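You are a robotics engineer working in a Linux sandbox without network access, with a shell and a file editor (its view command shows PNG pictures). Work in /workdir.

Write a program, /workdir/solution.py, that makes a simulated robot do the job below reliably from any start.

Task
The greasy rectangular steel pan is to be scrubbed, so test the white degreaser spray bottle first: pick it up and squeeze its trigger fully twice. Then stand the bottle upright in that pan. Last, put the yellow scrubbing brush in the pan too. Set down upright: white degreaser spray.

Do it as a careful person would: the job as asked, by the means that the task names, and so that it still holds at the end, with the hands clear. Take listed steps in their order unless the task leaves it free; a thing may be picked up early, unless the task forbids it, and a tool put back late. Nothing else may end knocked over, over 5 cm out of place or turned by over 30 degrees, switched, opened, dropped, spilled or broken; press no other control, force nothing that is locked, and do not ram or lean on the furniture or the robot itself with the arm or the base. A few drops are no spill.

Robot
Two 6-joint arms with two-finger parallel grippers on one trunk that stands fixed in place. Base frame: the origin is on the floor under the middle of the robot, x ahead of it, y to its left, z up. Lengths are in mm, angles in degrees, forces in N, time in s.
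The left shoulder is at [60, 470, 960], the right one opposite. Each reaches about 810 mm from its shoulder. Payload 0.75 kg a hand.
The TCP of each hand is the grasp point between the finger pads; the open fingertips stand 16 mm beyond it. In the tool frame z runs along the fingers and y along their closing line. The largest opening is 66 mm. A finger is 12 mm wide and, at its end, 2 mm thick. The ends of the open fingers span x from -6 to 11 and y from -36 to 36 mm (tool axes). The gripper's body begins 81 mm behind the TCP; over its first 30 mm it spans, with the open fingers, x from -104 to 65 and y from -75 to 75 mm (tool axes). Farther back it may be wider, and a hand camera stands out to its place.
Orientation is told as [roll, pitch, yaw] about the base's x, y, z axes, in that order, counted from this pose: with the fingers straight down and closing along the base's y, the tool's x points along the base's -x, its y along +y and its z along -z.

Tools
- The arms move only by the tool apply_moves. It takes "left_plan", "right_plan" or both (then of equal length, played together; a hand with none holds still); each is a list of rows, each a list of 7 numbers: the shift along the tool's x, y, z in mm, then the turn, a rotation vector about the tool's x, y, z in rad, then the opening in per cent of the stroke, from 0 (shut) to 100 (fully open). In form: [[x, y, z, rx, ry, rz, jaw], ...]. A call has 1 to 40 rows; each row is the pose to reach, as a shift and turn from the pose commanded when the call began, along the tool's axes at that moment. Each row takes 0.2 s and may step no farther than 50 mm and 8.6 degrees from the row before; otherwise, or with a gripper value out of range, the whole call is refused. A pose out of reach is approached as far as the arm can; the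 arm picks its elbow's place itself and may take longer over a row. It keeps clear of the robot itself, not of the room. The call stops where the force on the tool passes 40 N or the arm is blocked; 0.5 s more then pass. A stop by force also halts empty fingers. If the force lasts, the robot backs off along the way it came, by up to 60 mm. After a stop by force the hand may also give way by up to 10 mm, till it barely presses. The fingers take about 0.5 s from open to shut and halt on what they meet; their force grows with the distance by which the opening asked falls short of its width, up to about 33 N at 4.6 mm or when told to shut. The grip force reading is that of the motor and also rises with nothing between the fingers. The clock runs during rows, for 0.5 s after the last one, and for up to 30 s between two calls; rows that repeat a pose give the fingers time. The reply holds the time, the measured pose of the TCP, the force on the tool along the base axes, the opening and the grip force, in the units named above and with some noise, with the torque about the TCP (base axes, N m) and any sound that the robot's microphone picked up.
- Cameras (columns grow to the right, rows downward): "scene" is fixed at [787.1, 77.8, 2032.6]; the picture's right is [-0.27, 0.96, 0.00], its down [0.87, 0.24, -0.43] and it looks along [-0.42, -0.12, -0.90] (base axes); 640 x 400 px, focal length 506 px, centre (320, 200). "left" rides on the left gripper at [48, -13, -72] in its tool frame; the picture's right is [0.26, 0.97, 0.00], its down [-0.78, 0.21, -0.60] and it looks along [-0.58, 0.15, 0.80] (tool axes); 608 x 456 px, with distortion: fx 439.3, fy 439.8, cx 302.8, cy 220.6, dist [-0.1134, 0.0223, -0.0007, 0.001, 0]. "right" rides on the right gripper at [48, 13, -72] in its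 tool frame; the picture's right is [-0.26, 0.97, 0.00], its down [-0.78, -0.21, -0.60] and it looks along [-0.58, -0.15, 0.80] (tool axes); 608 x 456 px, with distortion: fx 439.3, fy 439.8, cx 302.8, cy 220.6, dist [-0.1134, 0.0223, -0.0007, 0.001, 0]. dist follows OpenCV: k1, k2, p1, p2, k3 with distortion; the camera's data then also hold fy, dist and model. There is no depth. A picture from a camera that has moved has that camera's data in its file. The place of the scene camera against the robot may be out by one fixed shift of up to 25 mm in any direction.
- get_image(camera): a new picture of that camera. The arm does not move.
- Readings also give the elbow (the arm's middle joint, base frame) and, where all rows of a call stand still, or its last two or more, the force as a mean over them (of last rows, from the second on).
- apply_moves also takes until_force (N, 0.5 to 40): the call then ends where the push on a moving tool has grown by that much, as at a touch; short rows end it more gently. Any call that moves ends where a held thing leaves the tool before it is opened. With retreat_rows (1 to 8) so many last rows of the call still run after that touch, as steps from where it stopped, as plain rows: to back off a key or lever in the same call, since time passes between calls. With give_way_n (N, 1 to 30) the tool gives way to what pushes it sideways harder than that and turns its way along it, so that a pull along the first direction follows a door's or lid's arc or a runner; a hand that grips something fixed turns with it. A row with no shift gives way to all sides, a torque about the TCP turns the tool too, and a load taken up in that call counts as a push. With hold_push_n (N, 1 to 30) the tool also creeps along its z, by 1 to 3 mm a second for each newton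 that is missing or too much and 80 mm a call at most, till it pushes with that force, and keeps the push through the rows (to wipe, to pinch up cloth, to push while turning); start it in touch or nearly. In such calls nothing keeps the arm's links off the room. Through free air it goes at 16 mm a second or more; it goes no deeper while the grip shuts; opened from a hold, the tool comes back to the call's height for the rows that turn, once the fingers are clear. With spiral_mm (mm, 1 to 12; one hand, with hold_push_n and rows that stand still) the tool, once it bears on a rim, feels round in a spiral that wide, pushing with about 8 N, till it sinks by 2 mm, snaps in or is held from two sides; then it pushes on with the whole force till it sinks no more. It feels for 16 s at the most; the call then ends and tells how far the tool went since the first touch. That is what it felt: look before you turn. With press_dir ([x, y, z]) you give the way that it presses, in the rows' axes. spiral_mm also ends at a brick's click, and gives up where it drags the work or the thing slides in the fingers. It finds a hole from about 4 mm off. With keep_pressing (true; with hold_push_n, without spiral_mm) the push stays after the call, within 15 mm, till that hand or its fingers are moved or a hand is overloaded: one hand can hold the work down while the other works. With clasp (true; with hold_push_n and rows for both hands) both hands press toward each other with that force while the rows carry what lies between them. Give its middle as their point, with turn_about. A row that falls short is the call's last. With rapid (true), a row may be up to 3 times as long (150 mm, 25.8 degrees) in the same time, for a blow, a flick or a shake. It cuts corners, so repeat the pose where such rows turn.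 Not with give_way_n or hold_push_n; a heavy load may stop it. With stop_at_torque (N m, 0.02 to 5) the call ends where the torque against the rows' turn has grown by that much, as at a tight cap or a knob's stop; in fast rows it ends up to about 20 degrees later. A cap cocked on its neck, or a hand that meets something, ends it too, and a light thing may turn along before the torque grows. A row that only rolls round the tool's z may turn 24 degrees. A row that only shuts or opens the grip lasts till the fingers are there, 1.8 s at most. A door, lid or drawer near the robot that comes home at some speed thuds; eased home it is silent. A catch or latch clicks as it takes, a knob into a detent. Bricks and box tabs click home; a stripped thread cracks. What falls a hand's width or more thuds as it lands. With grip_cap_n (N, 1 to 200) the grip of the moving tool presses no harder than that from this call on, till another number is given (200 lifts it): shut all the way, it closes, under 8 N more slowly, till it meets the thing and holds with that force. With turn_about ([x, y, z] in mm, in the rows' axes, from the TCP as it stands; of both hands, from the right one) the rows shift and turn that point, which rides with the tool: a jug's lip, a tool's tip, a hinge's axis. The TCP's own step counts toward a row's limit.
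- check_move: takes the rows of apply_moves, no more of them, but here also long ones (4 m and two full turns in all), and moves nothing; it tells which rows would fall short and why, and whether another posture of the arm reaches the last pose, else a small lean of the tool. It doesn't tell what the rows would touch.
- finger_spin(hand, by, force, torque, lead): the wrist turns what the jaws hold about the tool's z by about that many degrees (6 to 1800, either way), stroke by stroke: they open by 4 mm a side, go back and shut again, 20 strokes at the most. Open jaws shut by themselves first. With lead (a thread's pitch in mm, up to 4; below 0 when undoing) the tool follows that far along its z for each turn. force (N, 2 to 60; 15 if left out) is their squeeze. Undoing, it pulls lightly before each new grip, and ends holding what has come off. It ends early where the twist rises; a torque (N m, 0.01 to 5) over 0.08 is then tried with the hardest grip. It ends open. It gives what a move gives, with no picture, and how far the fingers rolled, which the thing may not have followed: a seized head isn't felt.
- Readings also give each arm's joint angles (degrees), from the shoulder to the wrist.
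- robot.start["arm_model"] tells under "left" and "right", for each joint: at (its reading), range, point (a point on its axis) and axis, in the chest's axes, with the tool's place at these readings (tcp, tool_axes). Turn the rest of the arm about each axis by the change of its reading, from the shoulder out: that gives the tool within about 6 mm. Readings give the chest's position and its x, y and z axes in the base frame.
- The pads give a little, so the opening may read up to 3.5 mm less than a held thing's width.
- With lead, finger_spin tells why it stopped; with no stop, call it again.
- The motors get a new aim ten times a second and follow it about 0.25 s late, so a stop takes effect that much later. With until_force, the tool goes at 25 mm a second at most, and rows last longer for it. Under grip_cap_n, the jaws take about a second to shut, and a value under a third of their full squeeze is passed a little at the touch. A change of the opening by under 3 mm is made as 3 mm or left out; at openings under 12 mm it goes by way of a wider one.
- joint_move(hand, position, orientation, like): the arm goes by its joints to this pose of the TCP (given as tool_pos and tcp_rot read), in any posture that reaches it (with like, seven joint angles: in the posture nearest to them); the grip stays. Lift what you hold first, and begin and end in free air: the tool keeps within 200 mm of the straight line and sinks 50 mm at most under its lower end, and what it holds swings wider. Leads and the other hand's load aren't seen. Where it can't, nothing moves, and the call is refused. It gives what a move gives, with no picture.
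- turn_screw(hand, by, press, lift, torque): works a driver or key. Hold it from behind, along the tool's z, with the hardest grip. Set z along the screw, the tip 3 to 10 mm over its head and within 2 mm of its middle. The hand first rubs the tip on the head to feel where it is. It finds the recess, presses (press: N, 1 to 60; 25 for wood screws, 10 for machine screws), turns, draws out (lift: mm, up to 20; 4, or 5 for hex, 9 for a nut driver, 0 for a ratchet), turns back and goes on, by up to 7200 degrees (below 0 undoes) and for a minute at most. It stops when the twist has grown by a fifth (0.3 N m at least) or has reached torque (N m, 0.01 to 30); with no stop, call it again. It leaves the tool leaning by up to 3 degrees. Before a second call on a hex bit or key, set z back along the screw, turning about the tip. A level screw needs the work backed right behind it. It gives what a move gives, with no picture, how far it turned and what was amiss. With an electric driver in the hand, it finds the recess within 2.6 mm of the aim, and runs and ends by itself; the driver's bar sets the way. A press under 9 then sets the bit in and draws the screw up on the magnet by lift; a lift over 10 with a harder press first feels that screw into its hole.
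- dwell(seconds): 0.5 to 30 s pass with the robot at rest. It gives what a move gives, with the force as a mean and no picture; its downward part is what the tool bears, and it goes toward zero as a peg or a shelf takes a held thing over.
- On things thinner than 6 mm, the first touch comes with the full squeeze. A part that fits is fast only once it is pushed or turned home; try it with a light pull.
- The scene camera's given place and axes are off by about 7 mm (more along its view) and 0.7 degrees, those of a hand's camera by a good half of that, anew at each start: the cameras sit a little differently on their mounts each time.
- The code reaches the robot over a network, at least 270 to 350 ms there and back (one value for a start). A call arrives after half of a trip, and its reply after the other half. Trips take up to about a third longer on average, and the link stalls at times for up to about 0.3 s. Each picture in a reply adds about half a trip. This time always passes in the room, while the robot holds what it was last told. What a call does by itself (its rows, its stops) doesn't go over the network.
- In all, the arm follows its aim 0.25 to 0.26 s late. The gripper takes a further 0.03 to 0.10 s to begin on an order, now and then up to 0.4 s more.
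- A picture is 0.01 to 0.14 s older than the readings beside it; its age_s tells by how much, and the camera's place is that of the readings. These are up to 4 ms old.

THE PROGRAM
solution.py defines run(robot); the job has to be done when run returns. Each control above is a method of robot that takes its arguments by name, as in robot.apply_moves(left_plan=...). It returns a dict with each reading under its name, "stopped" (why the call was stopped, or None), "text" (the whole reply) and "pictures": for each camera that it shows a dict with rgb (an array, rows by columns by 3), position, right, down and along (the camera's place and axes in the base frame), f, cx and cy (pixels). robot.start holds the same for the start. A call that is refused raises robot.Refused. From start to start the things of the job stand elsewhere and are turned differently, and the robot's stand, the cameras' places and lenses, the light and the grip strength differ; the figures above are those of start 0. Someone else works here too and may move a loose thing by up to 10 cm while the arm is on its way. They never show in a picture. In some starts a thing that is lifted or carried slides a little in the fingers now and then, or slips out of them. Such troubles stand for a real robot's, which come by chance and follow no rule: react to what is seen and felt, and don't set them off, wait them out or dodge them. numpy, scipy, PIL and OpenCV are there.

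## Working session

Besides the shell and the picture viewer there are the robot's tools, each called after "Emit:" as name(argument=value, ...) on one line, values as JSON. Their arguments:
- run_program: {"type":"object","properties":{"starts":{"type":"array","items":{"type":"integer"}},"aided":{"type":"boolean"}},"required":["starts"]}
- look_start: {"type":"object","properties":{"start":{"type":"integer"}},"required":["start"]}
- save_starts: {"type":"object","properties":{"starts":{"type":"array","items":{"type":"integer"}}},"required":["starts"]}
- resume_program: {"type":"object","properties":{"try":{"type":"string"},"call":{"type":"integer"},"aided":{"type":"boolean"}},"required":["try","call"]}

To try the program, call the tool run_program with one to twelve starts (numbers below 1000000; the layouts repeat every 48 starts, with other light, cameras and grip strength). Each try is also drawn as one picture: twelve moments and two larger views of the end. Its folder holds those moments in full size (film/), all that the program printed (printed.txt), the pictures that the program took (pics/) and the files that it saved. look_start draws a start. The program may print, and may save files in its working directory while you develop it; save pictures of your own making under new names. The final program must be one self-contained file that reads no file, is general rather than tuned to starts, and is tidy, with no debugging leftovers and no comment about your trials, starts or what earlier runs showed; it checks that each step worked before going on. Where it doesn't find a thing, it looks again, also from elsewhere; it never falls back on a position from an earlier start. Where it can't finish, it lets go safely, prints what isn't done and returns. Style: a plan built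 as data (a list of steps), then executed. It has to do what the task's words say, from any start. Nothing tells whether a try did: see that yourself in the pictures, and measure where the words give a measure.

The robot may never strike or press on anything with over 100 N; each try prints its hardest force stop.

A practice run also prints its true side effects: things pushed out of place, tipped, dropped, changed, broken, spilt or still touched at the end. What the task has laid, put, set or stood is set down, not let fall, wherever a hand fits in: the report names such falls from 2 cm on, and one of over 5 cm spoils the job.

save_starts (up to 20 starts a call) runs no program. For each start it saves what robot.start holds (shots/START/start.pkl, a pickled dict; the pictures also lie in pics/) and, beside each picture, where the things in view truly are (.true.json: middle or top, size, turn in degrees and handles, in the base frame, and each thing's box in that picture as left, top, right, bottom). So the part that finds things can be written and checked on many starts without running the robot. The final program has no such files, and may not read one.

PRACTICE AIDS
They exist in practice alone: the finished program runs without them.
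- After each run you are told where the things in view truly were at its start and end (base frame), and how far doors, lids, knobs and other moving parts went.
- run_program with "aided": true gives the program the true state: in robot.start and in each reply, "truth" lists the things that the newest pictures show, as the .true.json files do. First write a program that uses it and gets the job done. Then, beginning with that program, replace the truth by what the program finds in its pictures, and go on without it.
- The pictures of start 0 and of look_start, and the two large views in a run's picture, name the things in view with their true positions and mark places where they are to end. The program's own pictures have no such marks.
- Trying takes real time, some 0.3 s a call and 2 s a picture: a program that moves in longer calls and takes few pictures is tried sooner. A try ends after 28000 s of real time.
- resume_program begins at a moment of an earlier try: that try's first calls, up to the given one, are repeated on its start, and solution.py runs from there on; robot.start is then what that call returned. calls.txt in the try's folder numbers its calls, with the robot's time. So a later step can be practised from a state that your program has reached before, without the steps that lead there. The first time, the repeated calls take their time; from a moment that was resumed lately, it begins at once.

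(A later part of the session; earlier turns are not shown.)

```bash
cd /workdir/dev; cat src/g_room.py src/h_plans.py
```

```text
# ---------------------------------------------------------------- what is where

FINDERS = {"pan": find_pan, "bottle": find_bottle, "brush": find_brush}
GOOD_SCORE = 0.5
COUNTER_SOLID = [((150, -1000, COUNTER - 200), (1200, 1000, COUNTER), 0)]


class Room:
    """The things' poses in the scene camera's frame, and how each hand's readings are off against it."""

    def __init__(self, rig):
        self.rig, self.poses = rig, {}
        self.camera_error = None
        self.biases = {}
        self.seen_by_hand = set()       # things that only a hand's camera could find

    def bias(self, hand):
        return self.biases.get(hand, self.biases.get(OTHER[hand], np.zeros(3)))

    def scene_pose(self, name):
        arm = self.rig.holding(name)
        return shifted(arm.load_pose, -self.bias(arm.hand)) if arm else self.poses.get(name)

    def pose(self, name, hand):
        """A thing's pose by one hand's readings."""
        return shifted(self.scene_pose(name), self.bias(hand))

    def over_pan(self, point, half):
        """Whether a point is within a rectangle round the pan's middle."""
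        return "pan" in self.poses and (np.abs(apply(inverse(self.poses["pan"]), point)[:2]) < half).all()

    def in_pan(self, name):
        return name in self.poses and self.over_pan(self.poses[name][:3, 3], PAN_BOTTOM - 15)

    def solids(self, hand, without=()):
        """The counter, the things and the other arm by one hand's readings, as a list of (solid, pose)."""
        arm, other = self.rig.arms[hand], self.rig.arms[OTHER[hand]]
        solids = [(SOLID[name], self.scene_pose(name)) for name in SOLID
                  if name not in without and name != arm.held and self.scene_pose(name) is not None]
        if "counter" not in without:
            solids.append((COUNTER_SOLID, np.eye(4)))
        if "arm" not in without:
            solids += [(solid, shifted(pose, -self.bias(other.hand)))
                       for solid, pose in arm_solids(other.hand, other.posture, other.opening)]
        return [(solid, shifted(pose, self.bias(hand))) for solid, pose in solids]

    def unseen(self, hand):
        """Where other things may stand: tall ones beyond the pan and along the wall, low ones at the back."""
        boxes = [((800, -1000, COUNTER), (1200, 1000, 1700), 0), ((560, -1000, COUNTER), (1200, 1000, COUNTER + 50), 0)]
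        if "pan" in self.poses:
            outline = apply(self.poses["pan"], rounded_rectangle(PAN_OUTSIDE, 30, 0))
            back, middle = max(outline[:, 0].max(), 550), outline[:, 1].mean()
            boxes.append(((back, middle - 150, COUNTER), (1200, middle + 200, COUNTER + 200), 0))
            boxes.append(((back + 70, middle - 200, COUNTER), (1200, middle + 200, COUNTER + 250), 0))
        return [(boxes, pose_of(self.bias(hand)))]

    def overview(self, picture=None):
        """The scene camera's view, without what the arms hide."""
        picture = picture or self.rig.picture("scene")
        view = View(picture, shifted(View.camera_of(picture), -(self.camera_error or 0.0) * UP))
        for arm in self.rig.arms.values():
            for solid, pose in arm_solids(arm.hand, arm.posture, arm.opening):
                view.hide([corners_of(*box) for box in solid], shifted(pose, -self.bias(arm.hand)),
                          3 if arm.hand in self.biases else 8)
        return view

    def survey(self, view=None):
        """Looks where the things that are not in a hand stand now."""
        view = view or self.overview()
        for name in ("bottle", "brush"):
            if self.rig.holding(name):
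                view.hide(LOOK[name].parts, self.scene_pose(name), 4)
        for name in FINDERS:
            if not self.rig.holding(name):
                self.locate(view, name)
                if name == "bottle" and name in self.poses:
                    view.hide(BOTTLE.parts, self.poses[name], 2)

    def locate(self, view, name):
        """Checks a thing at its last place, and else searches for it; one that has left that place is forgotten."""
        still = None
        if name in self.poses:
            still = view.fit(LOOK[name], self.poses[name], np.array([6, 6, 3, 0.3, 0.3, 3]), (4, 3, 3))
            if still.score > 0.72 and still.seen > 0.5:
                if still.seen > 0.8:
                    self.note(view, name, still.pose)
                return
        found = FINDERS[name](view)
        if found and found.score > GOOD_SCORE and found.seen > 0.4 and (not still or found.worth > still.worth + 0.08):
            if name == "pan" and self.camera_error is None and found.score > 0.8 and found.seen > 0.8:
                self.camera_error = found.pose[2, 3] - COUNTER
                view.camera = shifted(view.camera, -self.camera_error * UP)
                found.pose = shifted(found.pose, -self.camera_error * UP)
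            self.note(view, name, found.pose)
        elif still and still.seen > 0.4 and still.score < 0.7 * GOOD_SCORE and name not in self.seen_by_hand:
            del self.poses[name]

    def note(self, view, name, pose):
        """Takes down a fitted pose, slid along the line of sight until it stands on the counter or in the pan."""
        middle, yaw = apply(pose, LOOK[name].middle), yaw_of(pose)
        if name == "pan" and name in self.poses:        # its two ends look alike
            yaw += 180 * round((yaw_of(self.poses[name]) - yaw) / 180)
        level = COUNTER + (PAN_FLOOR if name != "pan" and self.over_pan(middle, PAN_BOTTOM) else 0)
        middle = view.at_height(view.project(middle), level + LOOK[name].middle[2])
        self.poses[name] = standing(middle[0], middle[1], level, yaw)

    def missing(self):
        return [name for name in SOLID if self.scene_pose(name) is None]

    def look_out(self, arm):
        """Searches with a hand's camera for what the scene camera doesn't show."""
        view = arm.look()
        for name in self.missing():
            found = find_from_afar(view, LOOK[name])
            if found and found.score > 0.68:
                x, y, _ = apply(found.pose, LOOK[name].middle) - self.bias(arm.hand)
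                self.poses[name] = standing(x, y, COUNTER, yaw_of(found.pose))
                self.seen_by_hand.add(name)

    def sight(self, arm, name, expected, slack, yaws=(0,)):
        """A thing's pose by a hand's camera, or None where it is not about where it is expected."""
        view = arm.look()
        if arm.held and arm.held != name:
            view.hide(LOOK[arm.held].parts, arm.load_pose, 14)
        found = find_near(view, LOOK[name], expected, yaws, slack, (-4, 0, 4) if slack > 12 else (0,))
        if found is None or found.score < 0.45 or found.seen < 0.15:
            return None
        return found.pose

    def check_over_pan(self, arm):
        """Corrects a hand's bias by how what it holds stands to the pan in the scene camera's picture."""
        name, view = arm.held, self.overview()
        expected = self.scene_pose(name)
        found = view.search(LOOK[name], [expected], 14, 1)
        pose = slid_on_level(view, LOOK[name], expected, found[0][2])
        held = view.fit(LOOK[name], pose, np.array([15, 15, 3, 3, 3, 5]), (5, 3, 3))
        self.survey(view)
        if "pan" not in self.poses:
            raise Setback("the pan is no longer seen")
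        if held.score > 0.6 and held.seen > 0.45:
            self.biases[arm.hand] = self.bias(arm.hand) + (expected - held.pose)[:3, 3] * (1, 1, 0)
        return held


# ---------------------------------------------------------------- choosing grips and places
# Every choice is the cheapest of a set of candidates; the cost grows as an arm nears its limits
# or a gap gets narrow, and is infinite where it can't be done.

WAIST, HOLD_DIP = 215.0, -8.0
BRUSH_DIPS = (88, 74, 60, 48)
LIFT, OVER_RIM = 60.0, PAN_HEIGHT + 36
BOTTLE_GIRTH = ((150, 195, 215, 235, 320, 350), (42, 22, 22, 55, 55, 0))     # heights, and its reach there
SECOND_PICK = 3.0       # the cost of setting a thing down on the way to take it anew


def over(value, limit, scale):
    return (max(0.0, value - limit) / scale) ** 2


def tightness(gap, roomy=28.0, least=6.0):
    return np.inf if gap < least else over(-gap, -roomy, 0.4 * (roomy - least))


def easiest_posture(hand, pose):
    """The posture with the least roll; fingers that point upward never have the wrist rolled over."""
    usable = [p for p in postures(hand, pose, 8) if pose[2, 2] < 0 or p[4] < 0 or abs(p[3]) < 45]
    return min(usable, key=lambda p: abs(p[3]) + 0.3 * abs(p[5]), default=None)


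def strain(hand, pose):
    span = stretch(hand, pose)
    posture = easiest_posture(hand, pose) if span < 590 else None
    if posture is None:
        return np.inf
    roll, bend, hand_roll = np.abs(posture[3:])
    return (over(span, 530, 45) + over(-span, -300, 50) + over(roll, 45, 60) + over(hand_roll, 100, 50)
            + over(bend, 85 if posture[4] > 0 else 55, 35) + over(-bend, -16, 9))


def waist_grip(bearing):
    """The tool's pose in the bottle's frame when it holds the waist of the neck."""
    return tool_pose((0, 0, WAIST), bearing, HOLD_DIP) @ pose_of((0, 0, 4))


def grip_bearing(grip):
    return int(wrap(10 * round(heading(grip[:3, 2]) / 10)))


def waist_approach(grip):
    ahead = unit(grip[:3, 2] * (1, 1, 0))
    return [shifted(grip, -gap * ahead) for gap in (135, 80, 45, 0)]


def handle_grip(end, dip):
    """The tool's pose in the brush's frame when it holds the middle of the handle."""
    return tool_pose((-5, 0, 70), end, dip)


def handle_approach(grip):
    return [grip @ pose_of((35, 0, -105)), grip @ pose_of((8, 0, -55)), grip]


def trigger_pose(side, yaw, across, depth, lower=0.0):
    """The tool's pose in the bottle's frame with one finger before the trigger and one behind the collar.

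    `yaw` turns the fingers from square toward the bottle's back, `across` is the offset of their middle
    toward the trigger, and `depth` is how far their tips are past the bottle's axis."""
    return tool_pose((0, 0, 249), -side * (90 + yaw), 18) @ pose_of((lower - 2.7, side * across, depth - 16.6))


def trigger_approach(side):
    """Trigger and collar together fill the open fingers, so the fingers go in aslant."""
    return [trigger_pose(side, 42, 11.5, depth, lower) for depth, lower in ((-125, 22), (-80, 6), (-48, 0), (-20, 0), (7, 0))]


def trigger_seat(side):
    return trigger_pose(side, 10, 14, 11)


APPROACH = {"bottle": waist_approach, "brush": handle_approach}


class Planner:
    """Choices for one hand, given where things stand now."""

    def __init__(self, room, hand):
        self.room, self.hand = room, hand
        self.floor = COUNTER + room.bias(hand)[2]
        self.unseen = Obstacles(room.unseen(hand))

    @cached_property
    def pan(self):
        return self.room.pose("pan", self.hand)

    @cache
    def around(self, name, *without):
        """What is in the way of handling a thing; by the brush's turn the bottle has left the counter."""
        gone = () if self.room.in_pan("bottle") else ("bottle",)
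        return Obstacles(self.room.solids(self.hand, ("arm", name, *gone, *without)))

    def bearings(self, place, widest):
        radial = 10 * round(heading(place - shoulder(self.hand)) / 10)
        return range(radial - widest, radial + widest + 1, 10)

    def handling(self, tools, *without):
        """The cost of taking the hand through some poses."""
        cost = max(strain(self.hand, tool) for tool in tools)
        if cost == np.inf:
            return cost
        joints = [easiest_posture(self.hand, tool) for tool in tools]
        gap = min(self.around(*without).arm_gap(self.hand, posture) for posture in joints)
        doubt = min(self.unseen.gap(HAND_CLOUD, tool) for tool in tools)
        return cost + tightness(gap) + min(over(-doubt, -15, 15), 8)

    def hover(self, name, goal):
        """The tool's pose above a goal with the thing over the pan's rim; a brush may lean for more reach."""
        tool = shifted(goal, OVER_RIM * UP)
        outward = unit((goal[:3, 3] - shoulder(self.hand)) * (1, 1, 0))
        for lean in (0, 8, 16, 24) if name == "brush" else (0,):
            above = turned(tool, turn_matrix(np.radians(lean) * np.cross(outward, UP)), tool[:3, 3])
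            above = shifted(above, 1.3 * lean * UP)
            if stretch(self.hand, above) < 578:
                break
        return above

    def taking(self, name, pose, grip):
        stages = APPROACH[name](grip)
        cost = self.handling([pose @ stages[0], pose @ stages[-1]], name)
        return max(cost, strain(self.hand, self.hover(name, pose @ grip)))

    def putting(self, name, pose, grip, *without):
        cost = self.handling([pose @ grip, self.hover(name, pose @ grip)], name, *without)
        if cost == np.inf or name == "bottle" and easiest_posture(self.hand, pose @ waist_approach(grip)[1]) is None:
            return np.inf
        return cost + min(over(-self.unseen.gap(CLOUD[name], shifted(pose, LIFT * UP)), -10, 15), 8)

    # -- where to hold the bottle for the other hand

    @cached_property
    def stations(self):
        """(cost, place) of the places for the bottle's foot, low over the counter or else over the rim."""
        found = []
        for x, y in itertools.product((330, 380, 430), range(-200, 251, 50)):
            below = self.around("bottle", "counter").gap(CLOUD["bottle"][:56], standing(x, y, self.floor, 0))
            outside = (np.abs(apply(inverse(self.pan), (x, y, 0))[:2]) > PAN_MOUTH).any()
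            if below > 25 and outside:
                found.append((0.0, (x, y, self.floor + LIFT)))
            found.append((1.0 if below > 10 else 2.0, (x, y, self.floor + OVER_RIM)))
        return found

    @cache
    def holding_at(self, place, bearing):
        """(cost, the shoulder's angle, the largest one to come from) for holding the bottle at a station."""
        tool = standing(*place, 0) @ waist_grip(bearing)
        cost = strain(self.hand, tool)
        if cost == np.inf:
            return cost, 0, 0
        posture = easiest_posture(self.hand, tool)
        return cost, int(np.ceil(posture[1])), farthest_lean(self.hand, posture)

    @cache
    def squeezing_at(self, place, yaw):
        """(cost, side) for the other hand to work the trigger of a bottle that is held like this."""
        bottle, hand = standing(*place, yaw), OTHER[self.hand]
        side = 1 if apply(inverse(bottle), shoulder(hand))[1] > 0 else -1
        stages = trigger_approach(side)
        return max(strain(hand, bottle @ tool) for tool in (stages[0], stages[-1], trigger_seat(side))), side

    @staticmethod
    @cache
    def crowding(held_at, side):
        """The cost of the two hands' nearness to each other at the bottle."""
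        holder = Obstacles([(GRIPPER_SOLID + finger_solid(32), waist_grip(held_at))])
        gap = min(holder.gap(HAND_CLOUD, tool) for tool in (trigger_approach(side)[-1], trigger_seat(side)))
        return np.inf if gap < 2.5 else over(-gap, -9, 4)

    # -- where to put things

    def counter_places(self):
        places = [np.array([x, y, self.floor]) for x in (320, 350, 390, 440, 490) for y in range(-280, 121, 30)]
        return [place for place in places if not self.room.over_pan(place - self.room.bias(self.hand), PAN_OUTSIDE)]

    def counter_options(self, name, grip, lean):
        """(cost, pose) for setting a held thing down on the counter, cheapest first."""
        options = []
        for place in self.counter_places()[::2]:
            for bearing in self.bearings(place, 80)[::2]:
                pose = standing(*place, bearing - heading(grip[:3, 2]))
                if name != "bottle" or self.comes_from(lean, shifted(pose @ grip, LIFT * UP)):
                    cost = self.room_for(name, pose)
                    options.append((cost if cost == np.inf else cost + self.putting(name, pose, grip), pose))
        return sorted((option for option in options if option[0] < np.inf), key=lambda option: option[0])

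    def comes_from(self, lean, tool):
        """Whether the arm with the bottle gets to a pose from where its shoulder has this angle."""
        posture = easiest_posture(self.hand, tool)
        return posture is not None and (lean <= posture[1] or lean <= farthest_lean(self.hand, posture))

    def short_of(self, hover):
        """A pose a little nearer the shoulder, from which all corrections lead outward."""
        return shifted(hover, -12 * unit((hover[:3, 3] - shoulder(self.hand)) * (1, 1, 0)))

    @cached_property
    def bottle_places(self):
        """(cost, place, bearing, the largest shoulder angle to come from) in the empty pan, cheapest first."""
        found = []
        for margin, x, y in itertools.product((24, 12), (-1, -0.5, 0, 0.5, 1), (-1, 0, 1)):
            place = apply(self.pan, (*(PAN_BOTTOM - BOTTLE_RADIUS - margin) * (x, y), PAN_FLOOR))
            for bearing in self.bearings(place, 80)[::2] if abs(x) == 1 or y else ():
                pose, grip = standing(*place, 0), waist_grip(bearing)
                cost = self.putting("bottle", pose, grip) + tightness(margin, 24, 0)
                if cost < np.inf:
                    posture = easiest_posture(self.hand, self.short_of(self.hover("bottle", pose @ grip)))
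                    if posture is not None:
                        found.append((cost, tuple(place), bearing, farthest_lean(self.hand, posture)))
        return sorted(found)

    def room_for(self, name, pose):
        """The cost of a place on the counter by its nearness to the other things and to the front edge."""
        foot = CLOUD[name][CLOUD[name][:, 2] <= PAN_HEIGHT]
        gap = min(self.around(name, "counter").gap(foot, shifted(pose, up * UP)) for up in (0, LIFT))
        return tightness(gap, 35, 12) + over(-apply(pose, foot)[:, 0].min(), -280, 20)

    @cache
    def brush_places(self, dip):
        """(cost, the brush's pose, the points swept on the way down) in the empty pan, cheapest first."""
        found, grip = [], handle_grip(0, dip)
        cloud = np.concatenate([apply(inverse(grip), CLOUD["brush"]), HAND_CLOUD])
        for yaw in range(0, 360, 15):
            spare = PAN_BOTTOM - np.abs(CLOUD["brush"] @ spin("z", yaw).T).max(0)[:2]
            for margin, x, y in itertools.product((22, 10), (-1, 0, 1), (-1, 0, 1)):
                offset = np.maximum(spare - margin, 0) * (x, y)
                pose = self.pan @ standing(*offset, PAN_FLOOR, yaw)
                ahead = abs(wrap(yaw_of(pose) - heading(pose[:3, 3] - shoulder(self.hand))))
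                if (x or y) and ahead < (125 if dip > 80 else 80) and stretch(self.hand, pose @ grip) < 590:
                    cost = self.putting("brush", pose, grip, "bottle") + tightness(min(spare - abs(offset)), 22, 0)
                    if cost < np.inf:
                        way = (blend(pose @ grip, self.hover("brush", pose @ grip), share) for share in (0, 0.5, 1))
                        found.append((cost, pose, np.concatenate([apply(tool, cloud) for tool in way])))
        return sorted(found, key=lambda place: place[0])

    def brush_place(self, foot, dip):
        """(cost, the brush's pose) of the best place beside a bottle with this foot, for a grip at end 0."""
        best = (np.inf, None)
        for cost, pose, swept in self.brush_places(dip):
            if cost >= best[0]:
                break
            gap = (np.hypot(*(swept - foot)[:, :2].T) - np.interp(swept[:, 2] - foot[2], *BOTTLE_GIRTH)).min()
            best = min(best, (cost + tightness(gap, 32, 8), pose), key=lambda b: b[0])
        return best

    @cache
    def brush_grip(self, dip):
        """(cost, grip) for taking the brush from where it lies."""
        return self.brush_grip_at(self.room.pose("brush", self.hand), dip)

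    def brush_grip_at(self, pose, dip):
        return min(((self.taking("brush", pose, handle_grip(end, dip)), handle_grip(end, dip)) for end in (0, 180)),
                   key=lambda option: option[0])


class Choices:
    """Choices that weigh both hands and the steps still to come."""

    def __init__(self, room):
        self.room = room
        self.planners = {hand: Planner(room, hand) for hand in SIDE}

    def for_other(self, hand, pose):
        """A pose by one hand's readings, told by the other's."""
        return shifted(pose, self.room.bias(OTHER[hand]) - self.room.bias(hand))

    @cache
    def brush_stop(self, hand, dip, next_dip):
        """(cost, pose) for laying the brush on the counter, held at end 0, for the other hand to take."""
        giver, taker, best = self.planners[hand], self.planners[OTHER[hand]], (np.inf, None)
        for place in giver.counter_places():
            between = heading(place - shoulder(hand)) + SIDE[hand] * np.array([0, 20, 40, 60, 80, -20])
            for yaw in 15 * np.round(between / 15):
                pose = standing(*place, yaw)
                handed = self.for_other(hand, pose)
                if (stretch(hand, pose @ handle_grip(0, dip)) < 590
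                        and min(stretch(taker.hand, handed @ handle_grip(end, next_dip)) for end in (0, 180)) < 590):
                    cost = giver.room_for("brush", pose)
                    if cost < best[0]:
                        cost += giver.putting("brush", pose, handle_grip(0, dip))
                    if cost < best[0]:
                        best = min(best, (cost + taker.brush_grip_at(handed, next_dip)[0], pose), key=lambda b: b[0])
        return best

    @cache
    def brush_fetch(self, hand, dip):
        """(cost, the hand that takes it first, that grip) for getting the brush into a hand at this dip."""
        if "brush" not in self.room.poses:
            return 0.0, hand, None
        cost, grip = self.planners[hand].brush_grip(dip)
        best = (cost, hand, grip)
        for first_dip in BRUSH_DIPS[:3]:
            cost, grip = self.planners[OTHER[hand]].brush_grip(first_dip)
            if cost + SECOND_PICK < best[0]:
                cost += SECOND_PICK + self.brush_stop(OTHER[hand], first_dip, dip)[0]
                best = min(best, (cost, OTHER[hand], grip), key=lambda b: b[0])
        return best

    def brush_use(self, hand, dip, foot):
        """(cost, pose, whether in the pan) of where to lay a brush that is held at end 0: in the pan, or on the way."""
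        cost, pose = self.planners[hand].brush_place(foot + self.room.bias(hand), dip)
        best = (cost, pose, True)
        for next_dip in BRUSH_DIPS:
            cost = SECOND_PICK + self.planners[OTHER[hand]].brush_place(foot + self.room.bias(OTHER[hand]), next_dip)[0]
            if cost < best[0]:
                stop_cost, pose = self.brush_stop(hand, dip, next_dip)
                best = min(best, (cost + stop_cost, pose, False), key=lambda b: b[0])
        return best

    @cache
    def brush_way(self, x, y):
        """(cost, the hand that puts it, its dip) for getting the brush into the pan beside the bottle's foot."""
        foot = np.array([x, y, COUNTER + PAN_FLOOR])
        options = sorted((planner.brush_place(foot + self.room.bias(hand), dip)[0], hand, dip)
                         for hand, planner in self.planners.items() for dip in BRUSH_DIPS)
        best = (np.inf, None, None)
        for cost, hand, dip in options:
            if cost < best[0]:
                best = min(best, (cost + self.brush_fetch(hand, dip)[0], hand, dip), key=lambda b: b[0])
        return best

    # `lean` is the shoulder's angle of the arm that has the bottle, rounded up.

    @cache
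    def bottle_place(self, hand, lean=-90):
        """(cost, place, bearing) for standing the bottle in the pan with room left for the brush."""
        best = (np.inf, None, None)
        for cost, place, bearing, farthest in self.planners[hand].bottle_places:
            if cost < best[0] and lean <= farthest:
                cost += min(self.brush_way(*np.round(place - self.room.bias(hand))[:2])[0], 30)
                best = min(best, (cost, place, bearing), key=lambda b: b[0])
        return best

    @cached_property
    def least_place(self):
        return min(self.bottle_place(hand)[0] for hand in SIDE)

    @cache
    def station(self, hand, held_at, lean):
        """(cost with the steps after it, the bottle's pose, the side to come from) for squeezing."""
        planner, best = self.planners[hand], (np.inf, None, None)
        for least, place in planner.stations:
            for bearing in planner.bearings(place, 80):
                cost, next_lean, farthest = planner.holding_at(place, bearing)
                if least + cost + self.least_place < best[0] and lean <= farthest:
                    yaw = wrap(bearing - held_at)
                    squeezing, side = planner.squeezing_at(place, yaw)
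                    cost += least + squeezing + planner.crowding(held_at, side)
                    if cost + self.least_place < best[0]:
                        cost += min(self.bottle_place(hand, next_lean)[0], self.cost_anew(next_lean))
                        best = min(best, (cost, standing(*place, yaw), side), key=lambda b: b[0])
        return best

    def bottle_use(self, hand, held_at, lean, squeeze):
        """The cost of what is still to be done with the bottle in this grip."""
        return self.station(hand, held_at, lean)[0] if squeeze else self.bottle_place(hand, lean)[0]

    def cost_anew(self, lean):
        """About what is still to be done with the bottle costs if it is first set down and taken anew."""
        return 2.5 * SECOND_PICK + self.least_place + over(lean, 25, 12)

    def bottle_grip(self, poses, squeeze, reluctance=0.0):
        """(cost, hand, grip) for taking the bottle, given its pose by each hand's readings."""
        options = []
        for hand, pose in poses.items():
            for bearing in self.planners[hand].bearings(pose[:3, 3], 60):
                grip = waist_grip(grip_bearing(waist_grip(bearing - yaw_of(pose))))
                options.append((self.planners[hand].taking("bottle", pose, grip), hand, grip))
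        best = (np.inf, None, None)
        for cost, hand, grip in sorted(options, key=lambda option: option[0]):
            if cost + self.least_place < best[0]:
                lean = int(np.ceil(easiest_posture(hand, poses[hand] @ grip)[1] + 2))
                cost += min(self.bottle_use(hand, grip_bearing(grip), lean, squeeze), self.cost_anew(lean) + reluctance)
                best = min(best, (cost, hand, grip), key=lambda b: b[0])
        return best

    def bottle_stop(self, hand, grip, lean, squeeze):
        """(cost, pose) for standing the held bottle on the counter so that it is best taken anew."""
        best = (np.inf, None)
        for cost, pose in self.planners[hand].counter_options("bottle", grip, lean)[:60]:
            if cost + SECOND_PICK + self.least_place + 1 < best[0]:
                poses = {hand: pose, OTHER[hand]: self.for_other(hand, pose)}
                cost += SECOND_PICK + self.bottle_grip(poses, squeeze, 10)[0]
                best = min(best, (cost, pose), key=lambda b: b[0])
        return best
```

```bash
cd /workdir/dev; cat src/i_skills.py src/j_job.py
```

```text
# ---------------------------------------------------------------- skills

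HELD_WIDTH = {"bottle": (27.0, 42.0), "brush": (19.0, 33.0)}
PULLED_WIDTH = (44.0, 52.2)     # of collar and trigger together when the trigger is at its stop
MOST_SLIDE = 11.0               # a bottle that has slid farther leaves no room for the other hand
MOVED = 25.0                    # a thing seen this far from where it was has been moved
LOOKOUTS = [np.array([waist, -25.0, elbow, 0, 120, 0]) for waist, elbow in ((45, 64), (20, 78), (60, 88))]


def upright(pose, about):
    """The pose without its tilt, turned about a point of the thing."""
    return turned(pose, righting(pose[:3, 2]), apply(pose, about))


class Skills:
    def __init__(self, rig, room):
        self.rig, self.room = rig, room

    # -- getting about

    def route(self, arm, goal, join, roomy):
        fields = [Obstacles(self.room.solids(arm.hand)), Obstacles(self.room.unseen(arm.hand))]
        return free_route(arm.hand, arm.posture, goal, fields, arm.cloud, join, roomy)

    def withdraw(self, arm):
        """Opens an empty hand and takes it back out the way it went in."""
        way, arm.way_out = arm.way_out, []
        if arm.jaw < 100:
            arm.set_jaw(FULL_OPENING, 3)
        while way and arm.path_through(way) is None:
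            way.pop()
        if way:
            arm.move(*way, pace=12)

    def travel(self, arm, goal):
        """Takes an empty hand to a posture."""
        self.withdraw(arm)
        if goal is None:
            raise Setback(f"a pose is out of the {arm.hand} arm's reach")
        if np.abs(goal - arm.posture).max() > 3:
            for leg in self.route(arm, goal, joint_path, 50):
                arm.swing(leg[-1])

    def park(self):
        """Takes the empty hands out to the sides, the one that is farther out first."""
        empty = [arm for arm in self.rig.arms.values() if not arm.held]
        for arm in empty:
            self.withdraw(arm)
        for arm in sorted(empty, key=lambda a: -SIDE[a.hand] * a.pose[1, 3]):
            self.travel(arm, PARKED)

    def search_about(self):
        """Looks from several sides with the empty hands' cameras until no thing is missing."""
        for arm in self.rig.arms.values():
            for posture in LOOKOUTS:
                if self.room.missing() and not arm.held:
                    self.travel(arm, posture)
                    self.room.look_out(arm)
            self.park()

    def measure_slide(self, arm):
        """Notes how the bottle has slid, down or toward the palm, since the last look; gives how far down."""
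        slope = collar_slope(arm.look(), arm.pose @ inverse(arm.fresh[0] if arm.fresh else arm.grip))
        if slope is None:
            return 0.0
        fresh_grip, fresh_slope = arm.fresh = arm.fresh or (arm.grip, slope)
        camera = (fresh_grip @ arm.mount)[:3, 3]
        down = (COLLAR - camera[2]) * max(1 - slope / fresh_slope, 0)
        inward = (np.hypot(*camera[:2]) - COLLAR_RADIUS) * max(1 - fresh_slope / slope, 0)
        grip = shifted(fresh_grip, down * UP + inward * unit(fresh_grip[:3, 2] * (1, 1, 0)))
        if distance(grip, arm.grip) < 5:
            return 0.0
        arm.grip, before = grip, arm.grip
        return grip[2, 3] - before[2, 3]

    def keep_height(self, arm):
        """Lifts the bottle by as much as it has slid."""
        slide = self.measure_slide(arm) if arm.held == "bottle" else 0.0
        if slide > 0:
            arm.move(shifted(arm.pose, slide * UP), pace=10)

    def carry(self, arm, pose):
        """Takes a hand's load to a pose; the bottle stays upright all the way."""
        goal = pose @ arm.grip
        posture = easiest_posture(arm.hand, goal)
        if posture is None:
            raise Setback(f"a pose is out of the {arm.hand} arm's reach")
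        for leg in self.route(arm, posture, level_path if arm.held == "bottle" else joint_path, 32):
            arm.follow(leg, 18)
        arm.settle(goal, 4, 12)
        self.keep_height(arm)

    # -- coming close to a thing

    def sight_again(self, arm, name, expected, slack):
        """The thing's pose by the hand's camera; it looks a second time, more widely, before giving up."""
        yaws = (-12, 0, 12) if slack > MOVED else (0,)
        pose = self.room.sight(arm, name, expected, slack, yaws)
        if pose is None:
            pose = self.room.sight(arm, name, expected, slack + 20, (-24, -12, 0, 12, 24))
        if pose is None:
            raise Setback(f"the {arm.hand} hand's camera doesn't see the {name}")
        return pose

    def close_in(self, arm, name, pose, stages):
        """From the first stage on to the last, each time by a new look at the thing; gives its pose."""
        for k, stage in enumerate(stages[1:], 1):
            arm.way_out = [pose @ earlier for earlier in stages[k - 1::-1]]
            arm.move(pose @ stage, pace=max(5.0, 14.0 - 3 * k))
            seen = self.sight_again(arm, name, pose, 10)
            if np.linalg.norm(apply(seen, LOOK[name].middle) - apply(pose, LOOK[name].middle)) > MOVED:
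                raise Setback(f"the {name} has moved")
            pose = seen
        return pose

    # -- taking and setting down

    def pick(self, arm, name, grip):
        room, stages, middle = self.room, APPROACH[name](grip), LOOK[name].middle
        planned = room.poses[name]
        self.travel(arm, easiest_posture(arm.hand, room.pose(name, arm.hand) @ stages[0]))
        room.survey()
        if name not in room.poses or distance(room.poses[name], planned) > MOVED:
            raise Setback(f"the {name} has been moved")
        pose = self.sight_again(arm, name, room.pose(name, arm.hand), 45)
        arm.move(pose @ stages[0])
        pose = self.close_in(arm, name, self.sight_again(arm, name, pose, 12), stages)
        if distance(arm.pose, pose @ grip) > 3:
            arm.move(pose @ grip, pace=5)
        if name not in room.seen_by_hand:
            room.biases[arm.hand] = apply(pose, middle) - apply(room.poses[name], middle)
        arm.set_jaw(HELD_WIDTH[name][1], 1)
        arm.set_jaw(0, 3)
        if not HELD_WIDTH[name][0] < arm.opening < HELD_WIDTH[name][1]:
            raise Setback(f"the fingers missed the {name}")
        arm.grip = inverse(upright(pose, grip[:3, 3])) @ arm.pose
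        arm.held, way_out, arm.way_out = name, arm.way_out, []
        high = room.in_pan(name) or name == "brush"
        del room.poses[name]
        arm.fresh, arm.way_out = None, [shifted(way_out[-1], 30 * UP)]
        self.keep_height(arm)
        arm.settle(Planner(room, arm.hand).hover(name, arm.pose) if high else shifted(arm.pose, LIFT * UP), 8, 10)
        self.keep_height(arm)
        arm.way_out = []

    def touch_down(self, arm, goal):
        """Lowers the load toward a pose of the tool until it sinks no more; gives how high above it that is."""
        top, stalls = arm.pose, 0
        height = top[2, 3] - goal[2, 3]
        while stalls < 2:
            above = arm.pose[2, 3] - goal[2, 3]
            if above < -35:
                raise Setback(f"the {arm.held} meets no ground")
            step = 6.0 if stalls or above < 36 else min(22.0, above - 24)
            aim = blend(goal, top, max(above - step, 0) / height)
            arm.move(shifted(aim, min(above - step, 0) * UP), pace=8)
            stalls = stalls + 1 if above - (arm.pose[2, 3] - goal[2, 3]) < 0.35 * step else 0
        return arm.pose[2, 3] - goal[2, 3]

    def set_down(self, arm, pose):
        """From above a pose of the thing: lowers it till it stands, lets go and draws back."""
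        room, name, top = self.room, arm.held, arm.pose
        early = self.touch_down(arm, pose @ arm.grip)
        if early > 45:
            arm.move(top, pace=10)
            raise Setback(f"the {name} met something on its way down")
        rest = arm.load_pose
        level = pose[2, 3] - room.bias(arm.hand)[2]
        room.poses[name] = standing(*(rest[:2, 3] - room.bias(arm.hand)[:2]), level, yaw_of(rest))
        arm.held = None
        arm.move(arm.pose)
        arm.set_jaw(HELD_WIDTH[name][1], 2)
        if name == "bottle":
            slide = arm.grip[2, 3] + early - WAIST
            if slide > MOST_SLIDE:
                arm.move(shifted(arm.pose, -slide * UP), pace=8)
            arm.way_out = waist_approach(arm.pose)[-2::-1]
        else:
            arm.way_out = [shifted(arm.pose, 30 * UP), top]
        self.withdraw(arm)

    def put_on_counter(self, arm, pose):
        if pose is None:
            raise Setback(f"there is no free place on the counter for the {arm.held}")
        self.carry(arm, shifted(pose, LIFT * UP))
        if np.hypot(*(arm.load_pose - pose)[:2, 3]) > 2 * MOVED:
            raise Setback(f"the {arm.held} did not get to its place on the counter")
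        self.set_down(arm, pose)

    def put_in_pan(self, arm, pose):
        """Holds the thing above its place, looks how it stands to the pan, and sets it down."""
        room, name = self.room, arm.held
        inside = inverse(room.pose("pan", arm.hand)) @ pose
        planner = Planner(room, arm.hand)
        hover = planner.hover(name, pose @ arm.grip)
        self.carry(arm, (planner.short_of(hover) if name == "bottle" else hover) @ inverse(arm.grip))
        for _ in range(3):
            room.check_over_pan(arm)
            pose = room.pose("pan", arm.hand) @ inside
            hover = Planner(room, arm.hand).hover(name, pose @ arm.grip)
            off = distance(arm.pose, hover)
            if off > 2 * MOVED:
                raise Setback("the pan is not where it was")
            if off > 3:
                arm.settle(hover, 3, 10)
            if off < 10:
                break
        if distance(arm.pose, hover) > 16:
            raise Setback(f"the {name} did not get over its place in the pan")
        self.keep_height(arm)
        self.set_down(arm, pose)

    # -- the trigger

    def reach_for_trigger(self, arm, side):
        """Brings an empty hand up to the trigger of the bottle in the other hand; gives the bottle's pose."""
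        stages = trigger_approach(side)[:-1]
        pose = self.room.pose("bottle", arm.hand)
        self.travel(arm, easiest_posture(arm.hand, pose @ stages[0]))
        pose = self.sight_again(arm, "bottle", pose, 45)
        arm.move(pose @ stages[0])
        pose = self.close_in(arm, "bottle", self.sight_again(arm, "bottle", pose, 12), stages)
        middle = BOTTLE.middle
        self.room.biases[arm.hand] = apply(pose, middle) - apply(self.room.scene_pose("bottle"), middle)
        return pose

    def pull_trigger(self, arm, side, pose):
        """One stroke, from the hand's last stage and back to it; gives the width reached."""
        stages = trigger_approach(side)
        pose = self.close_in(arm, "bottle", pose, stages[-2:])
        arm.way_out = [pose @ stage for stage in stages[::-1]]
        arm.move(pose @ trigger_seat(side), pace=5)
        arm.set_jaw(0, 5)
        width = arm.opening
        arm.set_jaw(FULL_OPENING, 3)
        arm.move(*arm.way_out[:2], pace=5)
        arm.way_out = arm.way_out[2:]
        return width

# ---------------------------------------------------------------- the job

class Job:
    """The steps' actions, and what has been achieved so far."""

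    def __init__(self, robot):
        self.rig = Rig(robot)
        self.room = Room(self.rig)
        self.skills = Skills(self.rig, self.room)
        self.squeezes = 0
        self.bottle_taken = False
        self.at_trigger = None          # the side from which the free hand stands ready at the trigger
        self.begun = self.looked_over = False

    def holds(self, name):
        return self.rig.holding(name) is not None

    def begin(self):
        if any(arm.mount is None for arm in self.rig.arms.values()):
            pictures = self.rig.robot.start["pictures"]
            for hand, arm in self.rig.arms.items():
                arm.calibrate(pictures[hand])
            self.room.survey(self.room.overview(pictures["scene"]))
        self.skills.park()
        self.room.poses.clear()
        self.begun = True

    def find_things(self):
        self.skills.park()
        self.room.survey()
        if self.room.missing():
            self.skills.search_about()
            self.room.survey()
        if self.room.missing():
            raise Setback("not seen: " + ", ".join(self.room.missing()))

    def take(self, hand, name, grip):
        if hand is None:
            raise Setback(f"no hand can reach the {name}")
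        self.skills.travel(self.rig.arms[OTHER[hand]], PARKED)
        self.skills.pick(self.rig.arms[hand], name, grip)

    def take_bottle(self):
        poses = {hand: self.room.pose("bottle", hand) for hand in SIDE}
        _, hand, grip = Choices(self.room).bottle_grip(poses, self.squeezes < 2, 10 if self.bottle_taken else 0)
        self.take(hand, "bottle", grip)
        self.bottle_taken = True

    def regrips_bottle(self, choices, arm):
        """Stands the bottle on the counter, to be taken anew, if this grip is bad for what is to come."""
        squeeze = self.squeezes < 2
        slid = squeeze and arm.grip[2, 3] > WAIST + MOST_SLIDE
        cost = np.inf if slid else choices.bottle_use(arm.hand, grip_bearing(arm.grip), arm.lean, squeeze)
        if cost < choices.cost_anew(arm.lean):
            return False
        anew, pose = choices.bottle_stop(arm.hand, arm.grip, arm.lean, squeeze)
        if cost < anew:
            return False
        self.skills.put_on_counter(arm, pose)
        return True

    def check_grip(self, holder):
        self.skills.measure_slide(holder)
        if holder.grip[2, 3] > WAIST + MOST_SLIDE:
            raise Setback("the bottle has slid in the fingers")

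    def present_trigger(self):
        holder, choices = self.rig.holding("bottle"), Choices(self.room)
        if self.regrips_bottle(choices, holder):
            return
        _, station, side = choices.station(holder.hand, grip_bearing(holder.grip), holder.lean)
        self.skills.carry(holder, station)
        self.check_grip(holder)
        self.skills.reach_for_trigger(self.rig.other(holder), side)
        self.at_trigger = side

    def squeeze(self):
        holder = self.rig.holding("bottle")
        arm = self.rig.other(holder)
        for _ in range(2):
            self.check_grip(holder)
            pose = self.skills.sight_again(arm, "bottle", self.room.pose("bottle", arm.hand), 10)
            if PULLED_WIDTH[0] < self.skills.pull_trigger(arm, self.at_trigger, pose) < PULLED_WIDTH[1]:
                self.squeezes += 1
                return
        raise Setback("the trigger does not go all the way")

    def stand_bottle(self):
        self.stand_back()
        if self.room.missing():
            return
        arm, choices = self.rig.holding("bottle"), Choices(self.room)
        self.skills.keep_height(arm)
        if self.regrips_bottle(choices, arm):
            return
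        _, place, bearing = choices.bottle_place(arm.hand, arm.lean)
        self.skills.put_in_pan(arm, standing(*place, bearing - heading(arm.grip[:3, 2])))
        self.stand_back()

    def take_brush(self):
        choices = Choices(self.room)
        _, hand, dip = choices.brush_way(*self.room.poses["bottle"][:2, 3])
        if hand is None:
            raise Setback("no hand can bring the brush into the pan")
        _, first, grip = choices.brush_fetch(hand, dip)
        self.take(first, "brush", grip)

    def lay_brush(self):
        arm = self.rig.holding("brush")
        end, dip = min(itertools.product((0, 180), BRUSH_DIPS), key=lambda g: angle_between(handle_grip(*g), arm.grip))
        _, pose, in_pan = Choices(self.room).brush_use(arm.hand, dip, self.room.poses["bottle"][:3, 3])
        if pose is None:
            raise Setback("there is no room for the brush in the pan")
        pose = pose @ handle_grip(0, dip) @ inverse(handle_grip(end, dip))
        (self.skills.put_in_pan if in_pan else self.skills.put_on_counter)(arm, pose)

    def stand_back(self):
        """Takes the empty hands out of the way and looks how things stand."""
        self.at_trigger = None
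        self.skills.park()
        self.room.survey()

    def look_over(self):
        self.stand_back()
        self.looked_over = bottle_stands(self) and self.room.in_pan("brush")

    def recover(self):
        self.stand_back()
        for name in self.room.seen_by_hand:
            if name == "pan" or not self.room.in_pan(name):
                self.room.poses.pop(name, None)

    def give_up(self):
        """Sets down what is held and takes the hands clear; what can't be set down safely stays in the hand."""
        for arm in self.rig.arms.values():
            for attempt in range(4):
                if arm.held:
                    options = Planner(self.room, arm.hand).counter_options(arm.held, arm.grip, arm.lean)
                    with reported():
                        self.skills.put_on_counter(arm, options[attempt * len(options) // 6][1] if options else None)
        with reported():
            self.skills.park()


@dataclass(frozen=True)
class Step:
    words: str
    done: object        # tells from the job's state whether the step is behind it
    action: object


def bottle_stands(job):
    return job.squeezes >= 2 and job.room.in_pan("bottle")


PLAN = [
    Step("take the hands out of the view", lambda job: job.begun, Job.begin),
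    Step("find the pan, the bottle and the brush", lambda job: not job.room.missing(), Job.find_things),
    Step("pick up the bottle", lambda job: job.holds("bottle") or bottle_stands(job), Job.take_bottle),
    Step("bring the free hand to the trigger", lambda job: job.at_trigger or job.squeezes >= 2, Job.present_trigger),
    Step("squeeze the trigger fully", lambda job: job.squeezes >= 1, Job.squeeze),
    Step("squeeze the trigger fully again", lambda job: job.squeezes >= 2, Job.squeeze),
    Step("stand the bottle upright in the pan", bottle_stands, Job.stand_bottle),
    Step("pick up the brush", lambda job: job.holds("brush") or job.room.in_pan("brush"), Job.take_brush),
    Step("put the brush in the pan", lambda job: job.room.in_pan("brush"), Job.lay_brush),
    Step("take the hands clear and look the work over", lambda job: job.looked_over, Job.look_over),
]
MOST_ACTIONS, MOST_SETBACKS = 50, 8


@contextmanager
def reported(setbacks=None):
    """Prints a setback, and adds it to a list, instead of passing it on."""
    try:
        yield
    except Setback as setback:
        print(f"  setback: {setback}")
        if setbacks is not None:
            setbacks.append(setback)


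def run(robot):
    job, setbacks = Job(robot), []
    for _ in range(MOST_ACTIONS):
        step = next((step for step in PLAN if not step.done(job)), None)
        if step is None or len(setbacks) > MOST_SETBACKS:
            break
        print(step.words)
        before = len(setbacks)
        with reported(setbacks):
            step.action(job)
        if len(setbacks) > before:
            with reported():
                job.recover()
    undone = [step.words for step in PLAN if not step.done(job)]
    if undone:
        job.give_up()
        print("Not done:", "; ".join(undone))
    else:
        print("The job is done.")
```

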